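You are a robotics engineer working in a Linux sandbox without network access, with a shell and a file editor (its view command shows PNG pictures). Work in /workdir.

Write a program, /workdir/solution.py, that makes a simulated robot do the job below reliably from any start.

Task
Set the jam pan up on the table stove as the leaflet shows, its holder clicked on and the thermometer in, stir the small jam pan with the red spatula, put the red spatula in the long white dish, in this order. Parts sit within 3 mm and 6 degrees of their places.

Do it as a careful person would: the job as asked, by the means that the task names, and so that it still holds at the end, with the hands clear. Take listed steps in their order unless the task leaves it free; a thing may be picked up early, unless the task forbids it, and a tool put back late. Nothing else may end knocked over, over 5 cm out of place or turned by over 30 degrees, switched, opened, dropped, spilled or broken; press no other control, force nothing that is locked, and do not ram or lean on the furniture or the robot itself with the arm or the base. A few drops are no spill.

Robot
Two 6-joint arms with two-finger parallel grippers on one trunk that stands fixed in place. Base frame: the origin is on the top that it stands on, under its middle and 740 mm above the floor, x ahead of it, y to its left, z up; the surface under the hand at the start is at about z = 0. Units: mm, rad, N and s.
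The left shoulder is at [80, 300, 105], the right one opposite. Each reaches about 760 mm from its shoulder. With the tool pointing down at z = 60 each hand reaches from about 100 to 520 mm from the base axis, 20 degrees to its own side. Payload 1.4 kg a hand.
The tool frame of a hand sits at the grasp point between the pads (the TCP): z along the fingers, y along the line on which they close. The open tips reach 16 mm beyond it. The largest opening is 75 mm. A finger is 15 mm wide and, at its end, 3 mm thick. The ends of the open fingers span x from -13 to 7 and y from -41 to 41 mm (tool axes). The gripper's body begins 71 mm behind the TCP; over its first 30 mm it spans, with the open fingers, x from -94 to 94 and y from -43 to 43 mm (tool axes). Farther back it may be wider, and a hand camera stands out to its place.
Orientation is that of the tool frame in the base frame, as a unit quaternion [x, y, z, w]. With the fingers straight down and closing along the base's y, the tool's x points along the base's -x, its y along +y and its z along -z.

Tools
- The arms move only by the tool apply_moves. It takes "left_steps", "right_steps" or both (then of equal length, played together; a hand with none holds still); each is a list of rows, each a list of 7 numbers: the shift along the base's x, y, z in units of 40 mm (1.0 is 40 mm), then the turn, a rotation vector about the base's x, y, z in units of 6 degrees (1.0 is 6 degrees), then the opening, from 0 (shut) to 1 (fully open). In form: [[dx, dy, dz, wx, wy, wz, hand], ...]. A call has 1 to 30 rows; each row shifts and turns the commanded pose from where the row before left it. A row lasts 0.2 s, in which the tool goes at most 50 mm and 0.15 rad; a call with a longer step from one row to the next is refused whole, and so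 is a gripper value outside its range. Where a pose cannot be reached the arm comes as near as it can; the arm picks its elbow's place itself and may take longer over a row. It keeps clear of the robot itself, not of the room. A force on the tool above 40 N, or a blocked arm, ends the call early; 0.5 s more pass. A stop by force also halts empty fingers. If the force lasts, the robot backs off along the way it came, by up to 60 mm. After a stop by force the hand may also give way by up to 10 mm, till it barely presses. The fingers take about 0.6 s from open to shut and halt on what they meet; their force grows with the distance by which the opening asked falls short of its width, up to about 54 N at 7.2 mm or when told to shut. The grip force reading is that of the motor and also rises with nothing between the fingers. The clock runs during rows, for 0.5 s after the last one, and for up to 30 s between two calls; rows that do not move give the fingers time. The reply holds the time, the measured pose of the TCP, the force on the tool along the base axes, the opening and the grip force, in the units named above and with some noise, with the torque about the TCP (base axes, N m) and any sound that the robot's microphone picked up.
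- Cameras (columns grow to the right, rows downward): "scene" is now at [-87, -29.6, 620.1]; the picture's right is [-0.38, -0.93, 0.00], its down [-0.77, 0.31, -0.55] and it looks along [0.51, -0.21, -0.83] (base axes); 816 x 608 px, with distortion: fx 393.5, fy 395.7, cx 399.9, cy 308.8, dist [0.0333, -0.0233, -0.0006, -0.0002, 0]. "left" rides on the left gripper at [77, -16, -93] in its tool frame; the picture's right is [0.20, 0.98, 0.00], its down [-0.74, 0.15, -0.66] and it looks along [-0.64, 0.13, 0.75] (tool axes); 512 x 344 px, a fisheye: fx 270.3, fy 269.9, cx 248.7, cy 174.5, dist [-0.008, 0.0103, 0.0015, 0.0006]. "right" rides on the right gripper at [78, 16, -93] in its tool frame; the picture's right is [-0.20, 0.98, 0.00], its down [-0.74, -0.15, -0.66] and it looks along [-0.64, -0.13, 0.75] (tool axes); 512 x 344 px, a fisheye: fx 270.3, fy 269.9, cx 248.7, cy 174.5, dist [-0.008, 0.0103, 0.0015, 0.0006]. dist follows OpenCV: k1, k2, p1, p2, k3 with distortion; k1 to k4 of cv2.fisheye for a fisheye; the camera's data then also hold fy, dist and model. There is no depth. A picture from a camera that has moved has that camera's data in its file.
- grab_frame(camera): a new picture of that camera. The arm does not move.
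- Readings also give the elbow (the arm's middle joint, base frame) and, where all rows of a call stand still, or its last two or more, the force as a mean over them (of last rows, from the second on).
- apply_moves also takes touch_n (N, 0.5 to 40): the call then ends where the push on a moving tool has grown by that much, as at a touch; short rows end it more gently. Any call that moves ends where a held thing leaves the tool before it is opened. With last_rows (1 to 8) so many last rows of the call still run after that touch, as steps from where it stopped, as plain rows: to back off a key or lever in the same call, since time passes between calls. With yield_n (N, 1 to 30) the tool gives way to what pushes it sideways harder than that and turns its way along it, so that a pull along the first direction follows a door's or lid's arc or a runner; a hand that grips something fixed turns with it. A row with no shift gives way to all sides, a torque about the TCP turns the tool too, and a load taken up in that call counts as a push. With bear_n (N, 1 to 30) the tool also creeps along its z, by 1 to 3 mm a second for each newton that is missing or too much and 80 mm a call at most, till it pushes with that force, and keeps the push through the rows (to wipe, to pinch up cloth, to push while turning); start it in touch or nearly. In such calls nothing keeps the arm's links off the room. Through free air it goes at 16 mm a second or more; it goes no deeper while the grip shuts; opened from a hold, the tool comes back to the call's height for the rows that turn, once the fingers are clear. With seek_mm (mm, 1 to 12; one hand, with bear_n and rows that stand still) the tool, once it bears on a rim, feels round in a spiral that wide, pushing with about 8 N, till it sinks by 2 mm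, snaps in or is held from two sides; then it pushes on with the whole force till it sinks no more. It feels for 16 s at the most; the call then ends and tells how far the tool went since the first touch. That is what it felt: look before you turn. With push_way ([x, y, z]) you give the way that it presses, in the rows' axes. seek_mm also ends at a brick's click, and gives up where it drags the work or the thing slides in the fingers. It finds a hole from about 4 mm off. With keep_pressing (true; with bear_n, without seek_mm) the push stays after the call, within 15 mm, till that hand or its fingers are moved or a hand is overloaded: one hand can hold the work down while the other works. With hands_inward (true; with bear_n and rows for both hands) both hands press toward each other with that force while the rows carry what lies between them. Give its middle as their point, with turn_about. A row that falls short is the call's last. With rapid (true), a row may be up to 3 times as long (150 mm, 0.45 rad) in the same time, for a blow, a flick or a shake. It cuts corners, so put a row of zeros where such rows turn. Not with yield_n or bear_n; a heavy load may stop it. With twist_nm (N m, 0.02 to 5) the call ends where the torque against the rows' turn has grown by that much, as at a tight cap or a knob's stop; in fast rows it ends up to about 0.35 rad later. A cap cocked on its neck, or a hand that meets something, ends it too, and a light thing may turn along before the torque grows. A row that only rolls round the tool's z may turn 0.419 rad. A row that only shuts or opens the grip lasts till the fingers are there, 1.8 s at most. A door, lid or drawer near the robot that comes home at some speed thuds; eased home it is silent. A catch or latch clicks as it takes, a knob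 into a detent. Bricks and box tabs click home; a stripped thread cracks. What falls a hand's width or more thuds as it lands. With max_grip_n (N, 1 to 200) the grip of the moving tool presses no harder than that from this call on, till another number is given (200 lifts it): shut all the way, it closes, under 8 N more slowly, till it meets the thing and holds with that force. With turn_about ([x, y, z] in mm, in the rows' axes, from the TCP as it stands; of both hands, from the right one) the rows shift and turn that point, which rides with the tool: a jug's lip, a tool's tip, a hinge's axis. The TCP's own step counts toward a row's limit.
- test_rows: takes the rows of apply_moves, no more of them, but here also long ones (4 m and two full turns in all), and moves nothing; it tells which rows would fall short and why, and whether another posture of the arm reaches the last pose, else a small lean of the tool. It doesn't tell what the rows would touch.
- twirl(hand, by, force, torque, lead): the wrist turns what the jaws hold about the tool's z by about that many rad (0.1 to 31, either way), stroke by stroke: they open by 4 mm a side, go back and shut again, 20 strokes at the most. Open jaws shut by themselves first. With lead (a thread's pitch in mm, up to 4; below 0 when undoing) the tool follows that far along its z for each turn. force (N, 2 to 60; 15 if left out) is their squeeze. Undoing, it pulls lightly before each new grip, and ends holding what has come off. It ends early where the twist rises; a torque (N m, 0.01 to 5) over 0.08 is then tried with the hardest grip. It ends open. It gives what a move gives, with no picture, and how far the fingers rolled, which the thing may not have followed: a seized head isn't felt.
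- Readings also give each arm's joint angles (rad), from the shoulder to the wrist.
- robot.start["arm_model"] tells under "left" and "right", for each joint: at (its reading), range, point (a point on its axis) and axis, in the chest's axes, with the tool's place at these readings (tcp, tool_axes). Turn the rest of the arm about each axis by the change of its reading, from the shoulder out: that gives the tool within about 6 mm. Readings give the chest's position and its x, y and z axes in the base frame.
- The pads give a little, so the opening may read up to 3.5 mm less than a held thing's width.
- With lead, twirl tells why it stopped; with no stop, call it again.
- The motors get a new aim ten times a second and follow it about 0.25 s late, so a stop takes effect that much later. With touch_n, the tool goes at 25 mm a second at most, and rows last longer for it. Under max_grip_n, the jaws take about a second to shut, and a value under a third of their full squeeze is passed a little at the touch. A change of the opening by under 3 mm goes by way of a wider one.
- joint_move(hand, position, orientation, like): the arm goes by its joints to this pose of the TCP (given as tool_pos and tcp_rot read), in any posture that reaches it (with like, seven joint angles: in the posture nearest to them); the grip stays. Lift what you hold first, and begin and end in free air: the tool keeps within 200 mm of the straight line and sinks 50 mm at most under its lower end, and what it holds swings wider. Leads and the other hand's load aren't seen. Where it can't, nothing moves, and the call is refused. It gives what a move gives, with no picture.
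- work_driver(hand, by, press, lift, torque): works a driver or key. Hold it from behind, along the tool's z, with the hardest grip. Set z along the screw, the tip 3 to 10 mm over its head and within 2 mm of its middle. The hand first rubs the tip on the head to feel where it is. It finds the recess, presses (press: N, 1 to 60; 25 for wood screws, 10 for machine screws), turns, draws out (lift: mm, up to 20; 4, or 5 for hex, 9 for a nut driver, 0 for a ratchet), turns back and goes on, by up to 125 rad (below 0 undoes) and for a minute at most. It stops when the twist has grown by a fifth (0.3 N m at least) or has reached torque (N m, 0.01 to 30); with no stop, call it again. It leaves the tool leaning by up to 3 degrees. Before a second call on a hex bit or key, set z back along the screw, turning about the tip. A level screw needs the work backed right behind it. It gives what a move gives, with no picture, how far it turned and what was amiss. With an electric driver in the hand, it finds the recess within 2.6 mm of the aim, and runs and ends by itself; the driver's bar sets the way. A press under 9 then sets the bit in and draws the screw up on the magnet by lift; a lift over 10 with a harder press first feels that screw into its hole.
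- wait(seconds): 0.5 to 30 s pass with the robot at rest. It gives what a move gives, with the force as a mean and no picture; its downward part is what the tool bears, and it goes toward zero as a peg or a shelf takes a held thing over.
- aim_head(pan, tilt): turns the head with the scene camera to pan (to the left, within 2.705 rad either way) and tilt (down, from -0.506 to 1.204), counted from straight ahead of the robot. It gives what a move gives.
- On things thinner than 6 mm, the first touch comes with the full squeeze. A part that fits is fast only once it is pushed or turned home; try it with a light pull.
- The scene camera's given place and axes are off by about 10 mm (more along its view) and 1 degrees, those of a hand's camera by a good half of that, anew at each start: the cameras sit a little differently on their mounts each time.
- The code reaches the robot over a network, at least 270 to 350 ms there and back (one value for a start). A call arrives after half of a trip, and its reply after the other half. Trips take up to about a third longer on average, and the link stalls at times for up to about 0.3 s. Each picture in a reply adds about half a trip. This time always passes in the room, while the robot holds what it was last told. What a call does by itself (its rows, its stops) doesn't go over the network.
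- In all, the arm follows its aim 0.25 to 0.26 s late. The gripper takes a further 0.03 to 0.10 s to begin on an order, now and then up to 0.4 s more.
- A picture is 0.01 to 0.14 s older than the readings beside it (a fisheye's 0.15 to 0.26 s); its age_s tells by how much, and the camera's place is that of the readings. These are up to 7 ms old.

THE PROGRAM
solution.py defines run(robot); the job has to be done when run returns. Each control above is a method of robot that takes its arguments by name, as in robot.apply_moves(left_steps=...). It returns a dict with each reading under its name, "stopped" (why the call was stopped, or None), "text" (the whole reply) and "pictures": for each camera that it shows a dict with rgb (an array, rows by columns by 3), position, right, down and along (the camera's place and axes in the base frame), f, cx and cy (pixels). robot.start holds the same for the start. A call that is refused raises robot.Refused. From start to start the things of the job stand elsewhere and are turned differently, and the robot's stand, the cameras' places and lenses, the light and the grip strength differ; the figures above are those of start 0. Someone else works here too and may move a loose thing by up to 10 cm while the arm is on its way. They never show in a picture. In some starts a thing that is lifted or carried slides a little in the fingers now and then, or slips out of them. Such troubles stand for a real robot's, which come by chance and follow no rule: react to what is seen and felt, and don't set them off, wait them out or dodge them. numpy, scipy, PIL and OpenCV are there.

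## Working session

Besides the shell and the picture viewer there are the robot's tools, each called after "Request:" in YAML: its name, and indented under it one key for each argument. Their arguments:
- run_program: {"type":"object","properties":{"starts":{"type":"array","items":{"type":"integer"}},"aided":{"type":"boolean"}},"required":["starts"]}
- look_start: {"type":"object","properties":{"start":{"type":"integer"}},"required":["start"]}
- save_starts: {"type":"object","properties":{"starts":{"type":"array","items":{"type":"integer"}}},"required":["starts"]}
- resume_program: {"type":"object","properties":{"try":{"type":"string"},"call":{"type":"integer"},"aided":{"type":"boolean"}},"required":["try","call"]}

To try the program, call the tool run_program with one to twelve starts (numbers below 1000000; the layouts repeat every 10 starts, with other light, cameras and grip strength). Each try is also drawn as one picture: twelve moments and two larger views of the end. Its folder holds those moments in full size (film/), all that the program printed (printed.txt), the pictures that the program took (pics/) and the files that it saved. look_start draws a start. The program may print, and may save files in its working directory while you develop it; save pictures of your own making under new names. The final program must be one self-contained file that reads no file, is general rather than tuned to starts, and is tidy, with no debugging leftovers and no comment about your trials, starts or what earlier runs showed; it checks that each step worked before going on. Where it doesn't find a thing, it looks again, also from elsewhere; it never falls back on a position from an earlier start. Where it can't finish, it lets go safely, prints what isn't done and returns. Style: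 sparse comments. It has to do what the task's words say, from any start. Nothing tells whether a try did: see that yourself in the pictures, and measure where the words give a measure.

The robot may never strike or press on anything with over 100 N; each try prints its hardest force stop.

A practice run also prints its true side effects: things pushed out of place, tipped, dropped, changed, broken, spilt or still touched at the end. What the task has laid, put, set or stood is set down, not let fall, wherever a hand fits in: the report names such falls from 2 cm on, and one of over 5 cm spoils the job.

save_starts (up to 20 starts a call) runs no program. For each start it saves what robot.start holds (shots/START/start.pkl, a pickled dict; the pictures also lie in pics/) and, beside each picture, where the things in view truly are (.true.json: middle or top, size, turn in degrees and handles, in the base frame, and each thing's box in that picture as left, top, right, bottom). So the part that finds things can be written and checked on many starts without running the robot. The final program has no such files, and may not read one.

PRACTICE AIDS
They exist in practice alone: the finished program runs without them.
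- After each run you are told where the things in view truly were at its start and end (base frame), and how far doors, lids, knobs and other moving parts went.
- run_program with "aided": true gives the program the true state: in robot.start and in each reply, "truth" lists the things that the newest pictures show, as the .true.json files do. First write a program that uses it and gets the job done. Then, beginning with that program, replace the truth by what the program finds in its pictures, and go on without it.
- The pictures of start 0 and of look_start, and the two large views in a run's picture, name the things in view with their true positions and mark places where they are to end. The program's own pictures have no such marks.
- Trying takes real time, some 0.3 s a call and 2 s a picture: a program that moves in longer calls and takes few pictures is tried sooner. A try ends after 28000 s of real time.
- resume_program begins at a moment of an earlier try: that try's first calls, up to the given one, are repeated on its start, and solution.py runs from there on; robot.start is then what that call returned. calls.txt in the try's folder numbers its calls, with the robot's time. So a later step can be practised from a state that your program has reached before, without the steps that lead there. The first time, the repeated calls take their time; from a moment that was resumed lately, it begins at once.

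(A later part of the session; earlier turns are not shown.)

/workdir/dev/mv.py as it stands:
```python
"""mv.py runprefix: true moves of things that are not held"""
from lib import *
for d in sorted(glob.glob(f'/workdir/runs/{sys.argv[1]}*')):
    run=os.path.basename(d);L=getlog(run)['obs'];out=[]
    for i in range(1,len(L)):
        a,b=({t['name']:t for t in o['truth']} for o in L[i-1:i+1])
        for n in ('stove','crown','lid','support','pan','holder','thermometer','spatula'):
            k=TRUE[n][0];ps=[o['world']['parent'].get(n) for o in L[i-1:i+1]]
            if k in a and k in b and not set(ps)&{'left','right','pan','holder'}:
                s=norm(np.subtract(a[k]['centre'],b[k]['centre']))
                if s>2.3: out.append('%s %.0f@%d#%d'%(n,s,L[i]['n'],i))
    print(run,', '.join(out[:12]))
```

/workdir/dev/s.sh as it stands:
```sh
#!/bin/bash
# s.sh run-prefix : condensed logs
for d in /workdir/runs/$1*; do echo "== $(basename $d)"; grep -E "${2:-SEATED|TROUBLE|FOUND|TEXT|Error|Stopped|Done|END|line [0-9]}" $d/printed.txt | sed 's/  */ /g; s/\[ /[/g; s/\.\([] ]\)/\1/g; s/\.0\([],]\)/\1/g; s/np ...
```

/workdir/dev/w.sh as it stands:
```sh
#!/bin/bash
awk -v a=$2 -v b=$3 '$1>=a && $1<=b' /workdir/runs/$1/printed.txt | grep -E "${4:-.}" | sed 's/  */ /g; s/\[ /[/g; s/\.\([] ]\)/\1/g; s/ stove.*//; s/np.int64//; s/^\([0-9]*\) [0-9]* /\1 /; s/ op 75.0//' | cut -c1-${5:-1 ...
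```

Request:
run_program:
  starts: [42,45,48,41,44,40]
  aided: true

```text
start 42: the program ran to its end; ended at 719 s after 419 calls; force stops 0; side effects: none; picture: runs/020_start42/film.png
truly, at the start (base frame, mm): table stove middle [310.0, -268.0, 36.0], turned 170.0 degrees; brass burner crown middle [361.0, -506.0, 18.0], turned -19.0 degrees; small burner lid middle [456.0, -505.0, 20.0], turned -179.0 degrees; pan support middle [229.0, 80.0, 32.0], turned -77.0 degrees; small jam pan middle [455.0, 82.0, 48.0], turned -92.0 degrees; sugar thermometer middle [371.0, -686.0, 28.0], turned -89.0 degrees; thermometer holder middle [253.0, -508.0, 40.0], turned -89.0 degrees; red spatula middle [363.0, -601.0, 28.0], turned -89.0 degrees; stove dish top [595.0, -630.0, 4.0], turned -90.0 degrees; blue t-shirt middle [354.0, 310.0, 32.0], its own corners (two of the hem, then the upper outer ends) [[350.0, 389.0, 1.0], [358.0, 317.0, 1.0], [256.0, 261.0, 1.0], [431.0, 365.0, 1.0]], the middle of its top edge [332.0, 226.0, 5.0], 20% lying open; green jar cloth middle [628.0, 315.0, 15.0], its own corners [[594.0, 358.0, 3.0], [609.0, 224.0, 35.0], [683.0, 219.0, 10.0], [699.0, 363.0, 1.0]], 39% lying open; pan board middle [363.0, 59.0, 5.0], turned -92.0 degrees; table stove leaflet middle [670.0, -255.0, 133.0], turned -90.0 degrees; tool board middle [372.0, -586.0, 20.0], turned -89.0 degrees; long white dish middle [595.0, -630.0, 8.0], turned -90.0 degrees
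truly, at the end (base frame, mm): table stove middle [310.0, -268.0, 36.0], turned 170.0 degrees; pan support middle [308.0, -275.0, 78.0], turned -100.0 degrees; small jam pan middle [308.0, -278.0, 130.0], turned 170.0 degrees; sugar thermometer middle [298.0, -335.0, 199.0], turned -10.0 degrees; thermometer holder middle [296.0, -342.0, 167.0], turned 171.0 degrees; red spatula middle [597.0, -626.0, 9.0], turned 179.0 degrees; stove dish top [595.0, -630.0, 4.0], turned -90.0 degrees; pan board middle [363.0, 59.0, 5.0], turned -92.0 degrees; tool board middle [372.0, -586.0, 20.0], turned -89.0 degrees; checked tea towel middle [330.0, -828.0, 26.0], its own corners [[342.0, -760.0, 1.0], [235.0, -794.0, 1.0], [270.0, -888.0, 1.0], [355.0, -780.0, 38.0]], 21% lying open; blue t-shirt middle [354.0, 310.0, 32.0], its own corners (two of the hem, then the upper outer ends) [[350.0, 389.0, 1.0], [358.0, 317.0, 1.0], [256.0, 261.0, 1.0], [431.0, 365.0, 1.0]], the middle of its top edge [332.0, 226.0, 5.0], 20% lying open; long white dish middle [595.0, -630.0, 8.0], turned -90.0 degrees

start 45: the program ran to its end; ended at 532 s after 288 calls; force stops 0; side effects: none; picture: runs/020_start45/film.png
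truly, at the start (base frame, mm): table stove middle [274.0, 56.0, 36.0], turned 92.0 degrees; brass burner crown middle [346.0, -202.0, 18.0], turned -18.0 degrees; small burner lid middle [441.0, -198.0, 20.0], turned -178.0 degrees; pan support middle [301.0, 314.0, 32.0], turned -92.0 degrees; small jam pan middle [478.0, 377.0, 48.0], turned -92.0 degrees; sugar thermometer middle [360.0, -381.0, 28.0], turned -88.0 degrees; thermometer holder middle [238.0, -206.0, 40.0], turned -88.0 degrees; red spatula middle [349.0, -297.0, 28.0], turned -88.0 degrees; stove dish top [595.0, -330.0, 4.0], turned -90.0 degrees; tool board middle [359.0, -281.0, 20.0], turned -88.0 degrees; pan board middle [386.0, 354.0, 5.0], turned -92.0 degrees; long white dish middle [595.0, -330.0, 8.0], turned -90.0 degrees; checked tea towel middle [330.0, -528.0, 26.0], its own corners [[342.0, -460.0, 1.0], [235.0, -494.0, 1.0], [270.0, -588.0, 1.0], [355.0, -480.0, 38.0]], 21% lying open; blue t-shirt middle [354.0, 610.0, 32.0], its own corners (two of the hem, then the upper outer ends) [[350.0, 689.0, 1.0], [358.0, 617.0, 1.0], [256.0, 561.0, 1.0], [431.0, 665.0, 1.0]], the middle of its top edge [332.0, 526.0, 5.0], 20% lying open; table stove leaflet middle [670.0, 45.0, 133.0], turned -90.0 degrees; green jar cloth middle [628.0, 615.0, 15.0], its own corners [[594.0, 658.0, 3.0], [609.0, 524.0, 35.0], [683.0, 519.0, 10.0], [699.0, 663.0, 1.0]], 39% lying open
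truly, at the end (base frame, mm): table stove middle [274.0, 56.0, 36.0], turned 92.0 degrees; pan support middle [268.0, 57.0, 78.0], turned -88.0 degrees; small jam pan middle [264.0, 57.0, 130.0], turned 93.0 degrees; sugar thermometer middle [207.0, 52.0, 199.0], turned -88.0 degrees; thermometer holder middle [200.0, 53.0, 167.0], turned 92.0 degrees; red spatula middle [598.0, -327.0, 9.0], turned 0.0 degrees; stove dish top [595.0, -330.0, 4.0], turned -90.0 degrees; tool board middle [359.0, -281.0, 20.0], turned -88.0 degrees; pan board middle [386.0, 354.0, 5.0], turned -92.0 degrees

start 48: the program ran to its end; ended at 689 s after 376 calls; force stops 0; side effects: none; picture: runs/020_start48/film.png
truly, at the start (base frame, mm): table stove middle [305.0, -264.0, 36.0], turned 15.0 degrees; brass burner crown middle [365.0, -495.0, 18.0], turned -20.0 degrees; small burner lid middle [460.0, -495.0, 20.0], turned 180.0 degrees; pan support middle [244.0, 44.0, 32.0], turned -110.0 degrees; small jam pan middle [454.0, 80.0, 48.0], turned -91.0 degrees; sugar thermometer middle [373.0, -675.0, 28.0], turned -90.0 degrees; thermometer holder middle [257.0, -495.0, 40.0], turned -90.0 degrees; red spatula middle [365.0, -590.0, 28.0], turned -90.0 degrees; stove dish top [595.0, -630.0, 4.0], turned -90.0 degrees; blue t-shirt middle [354.0, 310.0, 32.0], its own corners (two of the hem, then the upper outer ends) [[350.0, 389.0, 1.0], [358.0, 317.0, 1.0], [256.0, 261.0, 1.0], [431.0, 365.0, 1.0]], the middle of its top edge [332.0, 226.0, 5.0], 20% lying open; tool board middle [375.0, -575.0, 20.0], turned -90.0 degrees; green jar cloth middle [628.0, 315.0, 15.0], its own corners [[594.0, 358.0, 3.0], [609.0, 224.0, 35.0], [683.0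, 219.0, 10.0], [699.0, 363.0, 1.0]], 39% lying open; pan board middle [363.0, 57.0, 5.0], turned -91.0 degrees; checked tea towel middle [330.0, -828.0, 26.0], its own corners [[342.0, -760.0, 1.0], [235.0, -794.0, 1.0], [270.0, -888.0, 1.0], [355.0, -780.0, 38.0]], 21% lying open
truly, at the end (base frame, mm): table stove middle [305.0, -264.0, 36.0], turned 15.0 degrees; pan support middle [302.0, -258.0, 78.0], turned -165.0 degrees; small jam pan middle [302.0, -254.0, 130.0], turned 14.0 degrees; sugar thermometer middle [289.0, -194.0, 199.0], turned 13.0 degrees; thermometer holder middle [286.0, -192.0, 167.0], turned 13.0 degrees; red spatula middle [596.0, -629.0, 9.0], turned 179.0 degrees; stove dish top [595.0, -630.0, 4.0], turned -90.0 degrees; blue t-shirt middle [354.0, 310.0, 32.0], its own corners (two of the hem, then the upper outer ends) [[350.0, 389.0, 1.0], [358.0, 317.0, 1.0], [256.0, 261.0, 1.0], [431.0, 365.0, 1.0]], the middle of its top edge [332.0, 226.0, 5.0], 20% lying open; pan board middle [363.0, 57.0, 5.0], turned -91.0 degrees; tool board middle [375.0, -575.0, 20.0], turned -90.0 degrees; green jar cloth middle [628.0, 315.0, 15.0], its own corners [[594.0, 358.0, 3.0], [609.0, 224.0, 35.0], [683.0, 219.0, 10.0], [699.0, 363.0, 1.0]], 39% lying open

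start 41: the program ran to its end; ended at 513 s after 283 calls; force stops 0; side effects: none; picture: runs/020_start41/film.png
truly, at the start (base frame, mm): table stove middle [273.0, 44.0, 36.0], turned 166.0 degrees; brass burner crown middle [347.0, -210.0, 18.0], turned -17.0 degrees; small burner lid middle [442.0, -206.0, 20.0], turned -177.0 degrees; pan support middle [257.0, 362.0, 32.0], turned 128.0 degrees; small jam pan middle [481.0, 385.0, 48.0], turned -90.0 degrees; sugar thermometer middle [362.0, -390.0, 28.0], turned -87.0 degrees; thermometer holder middle [239.0, -215.0, 40.0], turned -87.0 degrees; red spatula middle [351.0, -305.0, 28.0], turned -87.0 degrees; stove dish top [595.0, -330.0, 4.0], turned -90.0 degrees; tool board middle [360.0, -290.0, 20.0], turned -87.0 degrees; pan board middle [390.0, 360.0, 5.0], turned -90.0 degrees; long white dish middle [595.0, -330.0, 8.0], turned -90.0 degrees; checked tea towel middle [330.0, -528.0, 26.0], its own corners [[342.0, -460.0, 1.0], [235.0, -494.0, 1.0], [270.0, -588.0, 1.0], [355.0, -480.0, 38.0]], 21% lying open; blue t-shirt middle [354.0, 610.0, 32.0], its own corners (two of the hem, then the upper outer ends) [[350.0, 689.0, 1.0], [358.0, 617.0, 1.0], [256.0, 561.0, 1.0], [431.0, 665.0, 1.0]], the middle of its top edge [332.0, 526.0, 5.0], 20% lying open; table stove leaflet middle [670.0, 45.0, 133.0], turned -90.0 degrees; green jar cloth middle [628.0, 615.0, 15.0], its own corners [[594.0, 658.0, 3.0], [609.0, 524.0, 35.0], [683.0, 519.0, 10.0], [699.0, 663.0, 1.0]], 39% lying open
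truly, at the end (base frame, mm): table stove middle [273.0, 44.0, 36.0], turned 166.0 degrees; pan support middle [271.0, 37.0, 78.0], turned 77.0 degrees; small jam pan middle [271.0, 34.0, 130.0], turned 167.0 degrees; sugar thermometer middle [258.0, -23.0, 199.0], turned -14.0 degrees; thermometer holder middle [256.0, -29.0, 167.0], turned 167.0 degrees; red spatula middle [598.0, -326.0, 9.0], turned 1.0 degrees; stove dish top [595.0, -330.0, 4.0], turned -90.0 degrees; pan board middle [390.0, 360.0, 5.0], turned -90.0 degrees; tool board middle [360.0, -290.0, 20.0], turned -87.0 degrees; blue t-shirt middle [354.0, 610.0, 32.0], its own corners (two of the hem, then the upper outer ends) [[350.0, 689.0, 1.0], [358.0, 617.0, 1.0], [256.0, 561.0, 1.0], [431.0, 665.0, 1.0]], the middle of its top edge [332.0, 526.0, 5.0], 20% lying open

start 44: the program ran to its end; ended at 639 s after 334 calls; force stops 0; side effects: none; picture: runs/020_start44/film.png
truly, at the start (base frame, mm): table stove middle [383.0, -242.0, 36.0], turned -75.0 degrees; brass burner crown middle [363.0, -504.0, 18.0], turned -19.0 degrees; small burner lid middle [458.0, -503.0, 20.0], turned -179.0 degrees; pan support middle [253.0, 75.0, 32.0], turned 9.0 degrees; small jam pan middle [481.0, 85.0, 48.0], turned -90.0 degrees; sugar thermometer middle [372.0, -684.0, 28.0], turned -89.0 degrees; thermometer holder middle [255.0, -505.0, 40.0], turned -89.0 degrees; red spatula middle [364.0, -599.0, 28.0], turned -89.0 degrees; stove dish top [595.0, -630.0, 4.0], turned -90.0 degrees; blue t-shirt middle [353.0, 310.0, 32.0], its own corners (two of the hem, then the upper outer ends) [[350.0, 389.0, 1.0], [358.0, 317.0, 1.0], [256.0, 261.0, 1.0], [431.0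, 365.0, 1.0]], the middle of its top edge [332.0, 226.0, 5.0], 20% lying open; tool board middle [374.0, -584.0, 20.0], turned -89.0 degrees; green jar cloth middle [628.0, 315.0, 15.0], its own corners [[594.0, 358.0, 3.0], [609.0, 224.0, 35.0], [683.0, 219.0, 10.0], [699.0, 363.0, 1.0]], 39% lying open; pan board middle [390.0, 60.0, 5.0], turned -90.0 degrees; checked tea towel middle [330.0, -828.0, 26.0], its own corners [[342.0, -760.0, 1.0], [235.0, -794.0, 1.0], [270.0, -888.0, 1.0], [355.0, -780.0, 38.0]], 21% lying open
truly, at the end (base frame, mm): table stove middle [383.0, -242.0, 36.0], turned -75.0 degrees; pan support middle [389.0, -241.0, 78.0], turned -75.0 degrees; small jam pan middle [393.0, -240.0, 130.0], turned -74.0 degrees; sugar thermometer middle [449.0, -224.0, 199.0], turned -73.0 degrees; thermometer holder middle [455.0, -223.0, 167.0], turned -74.0 degrees; red spatula middle [597.0, -630.0, 9.0], turned -1.0 degrees; stove dish top [595.0, -630.0, 4.0], turned -90.0 degrees; pan board middle [390.0, 60.0, 5.0], turned -90.0 degrees; blue t-shirt middle [354.0, 310.0, 32.0], its own corners (two of the hem, then the upper outer ends) [[350.0, 389.0, 1.0], [358.0, 317.0, 1.0], [256.0, 261.0, 1.0], [431.0, 365.0, 1.0]], the middle of its top edge [332.0, 226.0, 5.0], 20% lying open; tool board middle [374.0, -584.0, 20.0], turned -89.0 degrees; table stove leaflet middle [670.0, -255.0, 133.0], turned -90.0 degrees; green jar cloth middle [628.0, 315.0, 15.0], its own corners [[594.0, 358.0, 3.0], [609.0, 224.0, 35.0], [683.0, 219.0, 10.0], [699.0, 363.0, 1.0]], 39% lying open

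start 40: the program ran to its end; ended at 753 s after 415 calls; force stops 0; side effects: none; picture: runs/020_start40/film.png
truly, at the start (base frame, mm): table stove middle [329.0, -255.0, 36.0], turned 99.0 degrees; brass burner crown middle [354.0, -507.0, 18.0], turned -18.0 degrees; small burner lid middle [449.0, -503.0, 20.0], turned -178.0 degrees; pan support middle [218.0, 33.0, 32.0], turned -51.0 degrees; small jam pan middle [471.0, 72.0, 48.0], turned -91.0 degrees; sugar thermometer middle [368.0, -687.0, 28.0], turned -88.0 degrees; thermometer holder middle [246.0, -511.0, 40.0], turned -88.0 degrees; red spatula middle [358.0, -602.0, 28.0], turned -88.0 degrees; stove dish top [595.0, -630.0, 4.0], turned -90.0 degrees; blue t-shirt middle [354.0, 310.0, 32.0], its own corners (two of the hem, then the upper outer ends) [[350.0, 389.0, 1.0], [358.0, 317.0, 1.0], [256.0, 261.0, 1.0], [431.0, 365.0, 1.0]], the middle of its top edge [332.0, 226.0, 5.0], 20% lying open; tool board middle [367.0, -587.0, 20.0], turned -88.0 degrees; green jar cloth middle [628.0, 315.0, 15.0], its own corners [[594.0, 358.0, 3.0], [609.0, 224.0, 35.0], [683.0, 219.0, 10.0], [699.0, 363.0, 1.0]], 39% lying open; pan board middle [379.0, 49.0, 5.0], turned -91.0 degrees; checked tea towel middle [330.0, -828.0, 26.0], its own corners [[342.0, -760.0, 1.0], [235.0, -794.0, 1.0], [270.0, -888.0, 1.0], [355.0, -780.0, 38.0]], 21% lying open
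truly, at the end (base frame, mm): table stove middle [329.0, -255.0, 36.0], turned 99.0 degrees; pan support middle [322.0, -255.0, 78.0], turned -171.0 degrees; small jam pan middle [319.0, -255.0, 130.0], turned 99.0 degrees; sugar thermometer middle [261.0, -265.0, 199.0], turned -85.0 degrees; thermometer holder middle [256.0, -265.0, 167.0], turned 99.0 degrees; red spatula middle [596.0, -631.0, 9.0], turned 1.0 degrees; stove dish top [595.0, -630.0, 4.0], turned -90.0 degrees; pan board middle [379.0, 49.0, 5.0], turned -91.0 degrees; blue t-shirt middle [354.0, 310.0, 32.0], its own corners (two of the hem, then the upper outer ends) [[350.0, 389.0, 1.0], [358.0, 317.0, 1.0], [256.0, 261.0, 1.0], [431.0, 365.0, 1.0]], the middle of its top edge [332.0, 226.0, 5.0], 20% lying open; tool board middle [367.0, -587.0, 20.0], turned -88.0 degrees; long white dish middle [595.0, -630.0, 8.0], turned -90.0 degrees
```

```bash
cd /workdir && dev/s.sh 020 "SEATED.*False|SEATED (pan|holder)|TROUBLE|FOUND|TEXT|Error|Stopped|Done|END|line [0-9]"; cd dev; python mv.py 020
```

```text
== 020_start40
156 pan True [0.7 0.5 -0.1] [-0.1 -0 0.4] TRUE [1.4 -0.3] yaw 0 tilt 0 z [92, 167]
236 TEXT None heard: snap
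241 holder True [0.6 0.7 -0 ] [-0.6 0.3 0 ] TRUE [-0 -0.8] yaw 0 tilt 0 z [151, 183]
249 pan True [0.8 0.9 -0 ] [0 -0 -0.4] TRUE [1.6 0.7] yaw 0 tilt 0 z [92, 167]
413 pan True [0.8 1.1 0.1] [-0 -0 -0.5] TRUE [1.6 0.7] yaw 0 tilt 0 z [92, 167]
Done: the stove is set up, the jam is stirred and the spatula lies in the dish.
415 END cpu 110
== 020_start41
121 pan True [-0.6 0.9 0.1] [0 0.1 0.2] TRUE [-0.5 1 ] yaw 0 tilt 0 z [92, 167]
182 TEXT None heard: snap
187 holder True [0.1 0.8 0.2] [0.5 -0.1 -0.3] TRUE [0.4 0.2] yaw 0 tilt 0 z [151, 183]
194 pan True [-0.1 0.7 -0.1] [-0 -0 0.6] TRUE [-0.5 1 ] yaw 1 tilt 0 z [92, 167]
281 pan True [0.6 0.3 -0.1] [-0 0 0.7] TRUE [-0.5 1 ] yaw 1 tilt 0 z [92, 167]
Done: the stove is set up, the jam is stirred and the spatula lies in the dish.
283 END cpu 83
== 020_start42
88 TROUBLE the lid does not go down into its place
153 pan True [0.1 -0.1 0 ] [-0 0 0.5] TRUE [0.4 0 ] yaw -5 tilt 0 z [92, 167]
209 TEXT None heard: snap
214 holder True [0.5 0.2 0.5] [-0.2 0.6 0.3] TRUE [0.1 0.7] yaw 1 tilt 0 z [151, 183]
221 pan False [0.8 -1 -0.1] [-0.1 0 -5.4] TRUE [1.6 -0.8] yaw -5 tilt 0 z [92, 167]
262 pan True [1 0.9 -0.1] [0 -0 -0.4] TRUE [0.2 1 ] yaw 0 tilt 0 z [92, 167]
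269 pan True [0.6 1.3 0.1] [-0 -0 -0.4] TRUE [0.2 1 ] yaw 0 tilt 0 z [92, 167]
417 pan True [0.5 1 -0.2] [0 0 -0.7] TRUE [0.2 1 ] yaw 0 tilt 0 z [92, 167]
Done: the stove is set up, the jam is stirred and the spatula lies in the dish.
419 END cpu 111
== 020_start44
112 pan True [1.2 0.1 0.1] [0.1 0.1 -0.2] TRUE [0.4 0 ] yaw 1 tilt 0 z [92, 167]
146 TEXT None heard: snap
151 holder True [0.1 0.3 0.3] [0.8 -0.3 -0.1] TRUE [0.7 -0.3] yaw 0 tilt 0 z [151, 183]
158 pan True [0.5 -0 -0.1] [-0.1 0 1 ] TRUE [0.7 1 ] yaw 1 tilt 0 z [92, 167]
299 TROUBLE the spatula is not where it was
322 TROUBLE the spatula is nowhere to be seen
332 pan True [0.6 -0.3 -0.1] [-0 -0 1.2] TRUE [0.7 1 ] yaw 1 tilt 0 z [92, 167]
Done: the stove is set up, the jam is stirred and the spatula lies in the dish.
334 END cpu 122
== 020_start45
120 pan True [0.2 0.3 -0.3] [0 -0 1] TRUE [0.3 0.8] yaw 1 tilt 0 z [92, 167]
174 TEXT None heard: snap
179 holder True [-0.5 0.3 0.2] [-0.1 -0.2 -0.5] TRUE [-0.6 -0.5] yaw -1 tilt 0 z [151, 183]
186 pan True [0.2 1 -0 ] [0 0 1] TRUE [1.3 0.8] yaw 1 tilt 0 z [92, 167]
286 pan True [0.6 0.9 -0.1] [-0 0 1.2] TRUE [1.3 0.8] yaw 1 tilt 0 z [92, 167]
Done: the stove is set up, the jam is stirred and the spatula lies in the dish.
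288 END cpu 100
== 020_start48
131 pan True [-0.5 0.8 -0 ] [0.1 0 -0.5] TRUE [-0.3 1.2] yaw -1 tilt 0 z [92, 167]
186 TEXT None heard: snap
191 holder True [-0.2 -0.2 -0.4] [0 -0.2 -0.2] TRUE [0.9 0.4] yaw -1 tilt 0 z [151, 183]
199 pan False [-1 1.5 -0.1] [0.1 -0 -0.5] TRUE [-1.3 1.5] yaw 0 tilt 0 z [92, 167]
231 pan True [-0.5 0.3 -0.1] [-0 -0.1 0.1] TRUE [-0.6 0.3] yaw 0 tilt 0 z [92, 167]
238 pan True [-1 0.2 0.1] [-0 -0 -0.5] TRUE [-0.6 0.3] yaw 0 tilt 0 z [92, 167]
374 pan True [-0.7 0.2 -0.2] [-0.1 0.1 -0.6] TRUE [-0.3 1.2] yaw -1 tilt 0 z [92, 167]
Done: the stove is set up, the jam is stirred and the spatula lies in the dish.
376 END cpu 104
020_start40 
020_start41 
020_start42 
020_start44 
020_start45 
020_start48 
```

```bash
cd /workdir && dev/w.sh 020_start44 280 334 | head -70; dev/w.sh 020_start42 48 100 | head -80
```

```text
280 go r 5 [424 -28 360] off [0 -0.3 -1.9] F [-4 -2 -4] op 41.4
281 go r 5 [423 -29 363] off [-0.2 -0.3 0.7] F [-3 -2 -4] op 41.4
282 see#114 right spatu 0.73/0.35 d0.2
282 steer 10 calls [-0.3 0.1 0.4 -0 0.1 0 ]
283 grip right (0, 200) 19.3 52.9
284 grip left (27.6,) 27.5 0.1
285 go l 5 [359 40 288] off [0.8 1.4 -1 ] F [3 -3 2] op 27.5
286 see#115 right spatu 0.82/0.32 d1.8
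286 PLAN spatula ('finish', 'right', (42))
287 go l 7 [409 142 251] off [-0.9 -2 -1.7] F [-4 1 -5] op 27.5
288 go r 22 [596 -526 64] off [-2.5 2.5 -6.4] F [-2 1 1] op 19.4
289 see#116 right dish 1.35/0.20 d2.7
290 go r 2 [599 -531 57] off [-1.4 -1.7 1.2] F [0 -1 3] op 19.4
291 see#117 right dish 1.16/0.19 d0.4
291 steer 2 calls [-1.5 -0.4 1.8 0.4 0 -0.1]
292 go r 4 [601 -532 38] off [1 -2.5 0.3] F [-0 0 1] op 19.4
293 see#118 right dish 1.31/0.30 d0.5
294 grip right (39.4,) 39.4 0.1
295 go r 5 [578 -535 73] off [-0.4 -1 -1.9] F [6 -2 1] op 39.4
296 see#119 right dish 1.28/0.35 d1.1
297 go r 18 [499 -596 96] off [-1.3 -1.6 0.5] F [-5 6 -3] op 75.1
299 TROUBLE the spatula is not where it was
303 go l 12 [365 -216 262] off [-3.4 -3.1 3.3] F [-1 7 -2] op 75.1
304 go r 13 [514 -580 166] off [-0 -0.8 1.7] F [-0 -1 -2] op 75.1
308 go l 8 [382 -197 340] off [1.3 0.7 0.9] F [1 -6 3] op 75.1
309 go r 3 [541 -561 122] off [3.2 1.3 -1.6] F [1 -1 2] op 75.1
313 go l 15 [326 244 171] off [-2.3 2.6 -1.4] F [1 -4 2] op 75.1
314 go r 15 [275 -154 190] off [-1.5 2.5 4.4] F [3 -1 3] op 75.1
318 go l 15 [409 64 140] off [0.4 0.7 0.3] F [-7 1 -1] op 75.1
319 go r 17 [304 -246 189] off [1.2 0.2 2.6] F [-1 -3 -3] op 75.1
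322 TROUBLE the spatula is nowhere to be seen
323 go r 14 [497 -576 116] off [-3 -3.2 -0.6] F [0 1 2] op 75.1
326 go r 14 [262 -273 248] off [-1 -2.6 1.8] F [1 -0 2] op 75.1
327 see#139 right pan 1.04/0.87 d2.8
328 go r 6 [357 -244 320] off [1.8 2.2 -0.8] F [-2 -1 -4] op 75.1
329 see#140 right pan 1.17/0.75 d2.5
330 go l 8 [359 -73 263] off [0.6 -0.3 -4.6] F [6 -2 3] op 75.1
331 see#141 left pan 0.84/0.93 d1.3
332 see#142 scene pan 0.85/0.74 d0.3
332 SEATED pan True [0.6 -0.3 -0.1] [-0 -0 1.2] TRUE [0.7 1 ] yaw 1 tilt 0 z [92.0, 167.0]
333 go l 9 [359 127 293] off [0.7 -1.6 4 ] F [2 -2 2] op 75.1
334 go r 11 [262 -280 200] off [-0.6 0.3 -0.8] F [-1 1 1] op 75.1
334 END cpu 122
48 go r 9 [300 -274 113] off [-2.4 -1.4 0.4] F [4 -1 1] op 52.8
49 see#21 right lid 0.77/0.74 d0.1 crown 0.96/0.62 d0.5
50 go r 2 [303 -272 99] off [-0.1 1.1 0.5] F [-0 -1 2] op 52.8
51 go r 5 [304 -273 97] off [0.9 -0.4 -0.8] F [-2 -1 -4] op 52.8
52 go r 5 [304 -272 98] off [0.5 1 -0.1] F [-3 -2 -3] op 52.8
53 go r 5 [303 -272 97] off [-0.4 0.9 -0.5] F [-4 -0 -3] op 52.8
54 see#22 right crown 1.13/0.53 d0.6 lid 0.57/0.72 d0.1
54 steer 5 calls [-0.1 -0.5 -0.2 -0 0.1 0.2]
55 go r 3 [302 -272 89] off [-1.5 0.3 3.1] F [1 0 7] op 52.8
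56 see#23 right crown 0.91/0.49 d0.5 lid 0.76/0.74 d2.3
57 go r 2 [302 -273 99] off [-0.3 -0 0.9] F [1 0 -4] op 52.8
58 go r 1 [306 -273 99] off [-0.1 -0.1 0.8] F [-3 1 -2] op 52.8
59 see#24 right crown 1.03/0.52 d0.5 lid 0.49/0.75 d0.7
59 steer 2 calls [0.2 -0 1 -0.1 0.4 0.1]
60 go r 3 [303 -273 88] off [-2.5 -0.3 2.9] F [-1 0 6] op 52.8
61 see#25 right crown 0.93/0.48 d0.5 lid 0.68/0.73 d1.5
62 go r 2 [304 -273 97] off [0.7 0.1 -0.2] F [0 1 -3] op 52.8
63 go r 1 [308 -273 96] off [-0.3 -0.3 -1.1] F [-3 -0 -3] op 52.8
64 see#26 right crown 1.11/0.52 d0.4 lid 0.58/0.71 d0.7
64 steer 2 calls [-0.5 0.2 -0.5 0 -0.3 0 ]
65 go r 3 [308 -273 93] off [0.1 -0.2 8.2] F [0 -1 12] op 52.8
66 see#27 right crown 1.03/0.53 d0.2 lid 0.56/0.71 d0.8
67 go r 1 [308 -273 95] off [-0.2 -0 -1.2] F [0 -0 -4] op 52.8
68 see#28 right crown 1.11/0.53 d0.4 lid 0.62/0.71 d0.3
68 steer 1 calls [-0.8 0 -1.4 -0 -0.3 -0 ]
69 go r 2 [308 -272 92] off [-0.5 0 7.6] F [-1 -0 12] op 52.8
70 see#29 right crown 1.05/0.52 d0.6 lid 0.53/0.71 d0.2
71 go r 1 [309 -272 95] off [0.3 0.2 -1.6] F [0 -1 -3] op 52.8
72 go r 5 [306 -271 95] off [-0.2 1.6 -1.1] F [-4 -1 -3] op 52.8
73 go r 5 [307 -273 96] off [0.8 -0.3 -0.6] F [-4 1 -3] op 52.8
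74 see#30 right crown 0.95/0.52 d0.5 lid 0.47/0.71 d0.1
74 steer 3 calls [0.4 0.6 -1.1 -0 -0.3 0.1]
75 go r 3 [306 -272 92] off [0.3 0.1 7.9] F [2 -1 7] op 52.8
76 see#31 right crown 0.97/0.52 d0.9 lid 0.51/0.72 d0.1
77 go r 1 [307 -272 98] off [0.7 0.1 2 ] F [0 0 -4] op 52.8
78 go r 5 [307 -271 96] off [-0.4 -0 -0.5] F [-3 -2 -3] op 52.8
79 see#32 right crown 1.08/0.52 d0.7 lid 0.62/0.73 d0.1
79 steer 2 calls [-1.1 0.1 -0.8 -0 0 -0.3]
80 go r 3 [307 -271 92] off [-0 -0.1 8.3] F [-0 0 11] op 52.8
81 see#33 right crown 1.01/0.52 d0.4 lid 0.56/0.71 d0.1
82 go r 1 [310 -271 99] off [2.6 0.4 2.5] F [-1 -1 -3] op 52.8
83 go r 5 [308 -272 97] off [0.9 0.8 0.2] F [-3 1 -2] op 52.8
84 go r 5 [307 -274 96] off [0.5 -0.6 -0.3] F [-3 1 -3] op 52.8
85 see#34 right crown 1.06/0.52 d0.3 lid 0.60/0.71 d0.1
85 steer 3 calls [0.5 0.4 -0.4 -0 -0.1 0.3]
86 go r 3 [307 -273 92] off [0 -0 8.2] F [-0 0 12] op 52.8
87 see#35 right crown 1.03/0.52 d0.5 lid 0.53/0.70 d0.2
88 go r 1 [307 -273 98] off [0.4 0.1 1.3] F [-0 1 -3] op 52.8
88 TROUBLE the lid does not go down into its place
89 grip right (0, 25) 52.8 21.7
89 PLAN lid ('finish', 'right', (15))
90 go r 1 [306 -273 112] off [1.2 -0.8 0.7] F [0 -2 -4] op 52.8
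91 see#36 right lid 0.75/0.70 d0.3 crown 0.95/0.62 d1.5
92 go r 2 [305 -272 97] off [-0.7 -0.1 0.3] F [0 -1 2] op 52.8
93 see#37 right crown 1.10/0.52 d1.5 lid 0.56/0.72 d0.1
93 steer 2 calls [0.6 -0.3 1.1 -0 0.3 0.1]
94 go r 3 [305 -272 89] off [-1 0.2 5.4] F [-1 2 9] op 52.8
95 see#38 right crown 0.91/0.48 d0.3 lid 0.48/0.71 d0.1
96 grip right (72.8,) 72.8 0.0
97 go r 5 [294 -273 127] off [-1.8 0.1 0.5] F [-0 1 -3] op 72.8
98 see#39 right lid 0.66/1.00 d1.6 crown 0.90/0.52 d1.4
98 SEATED lid True [0 0.1 0.4] [-0 0 -0] TRUE [0 0] yaw 52 tilt 0 z [66.0, 82.0]
98 STATE support cpu 59
98 PLAN support ('take', 'right', (22))
99 go l 7 [268 214 272] off [0.4 5.5 -0.4] F [1 -0 -2]
100 go r 10 [189 24 100] off [0.6 2.7 1.5] F [-0 -4 -1] op 28.2
```

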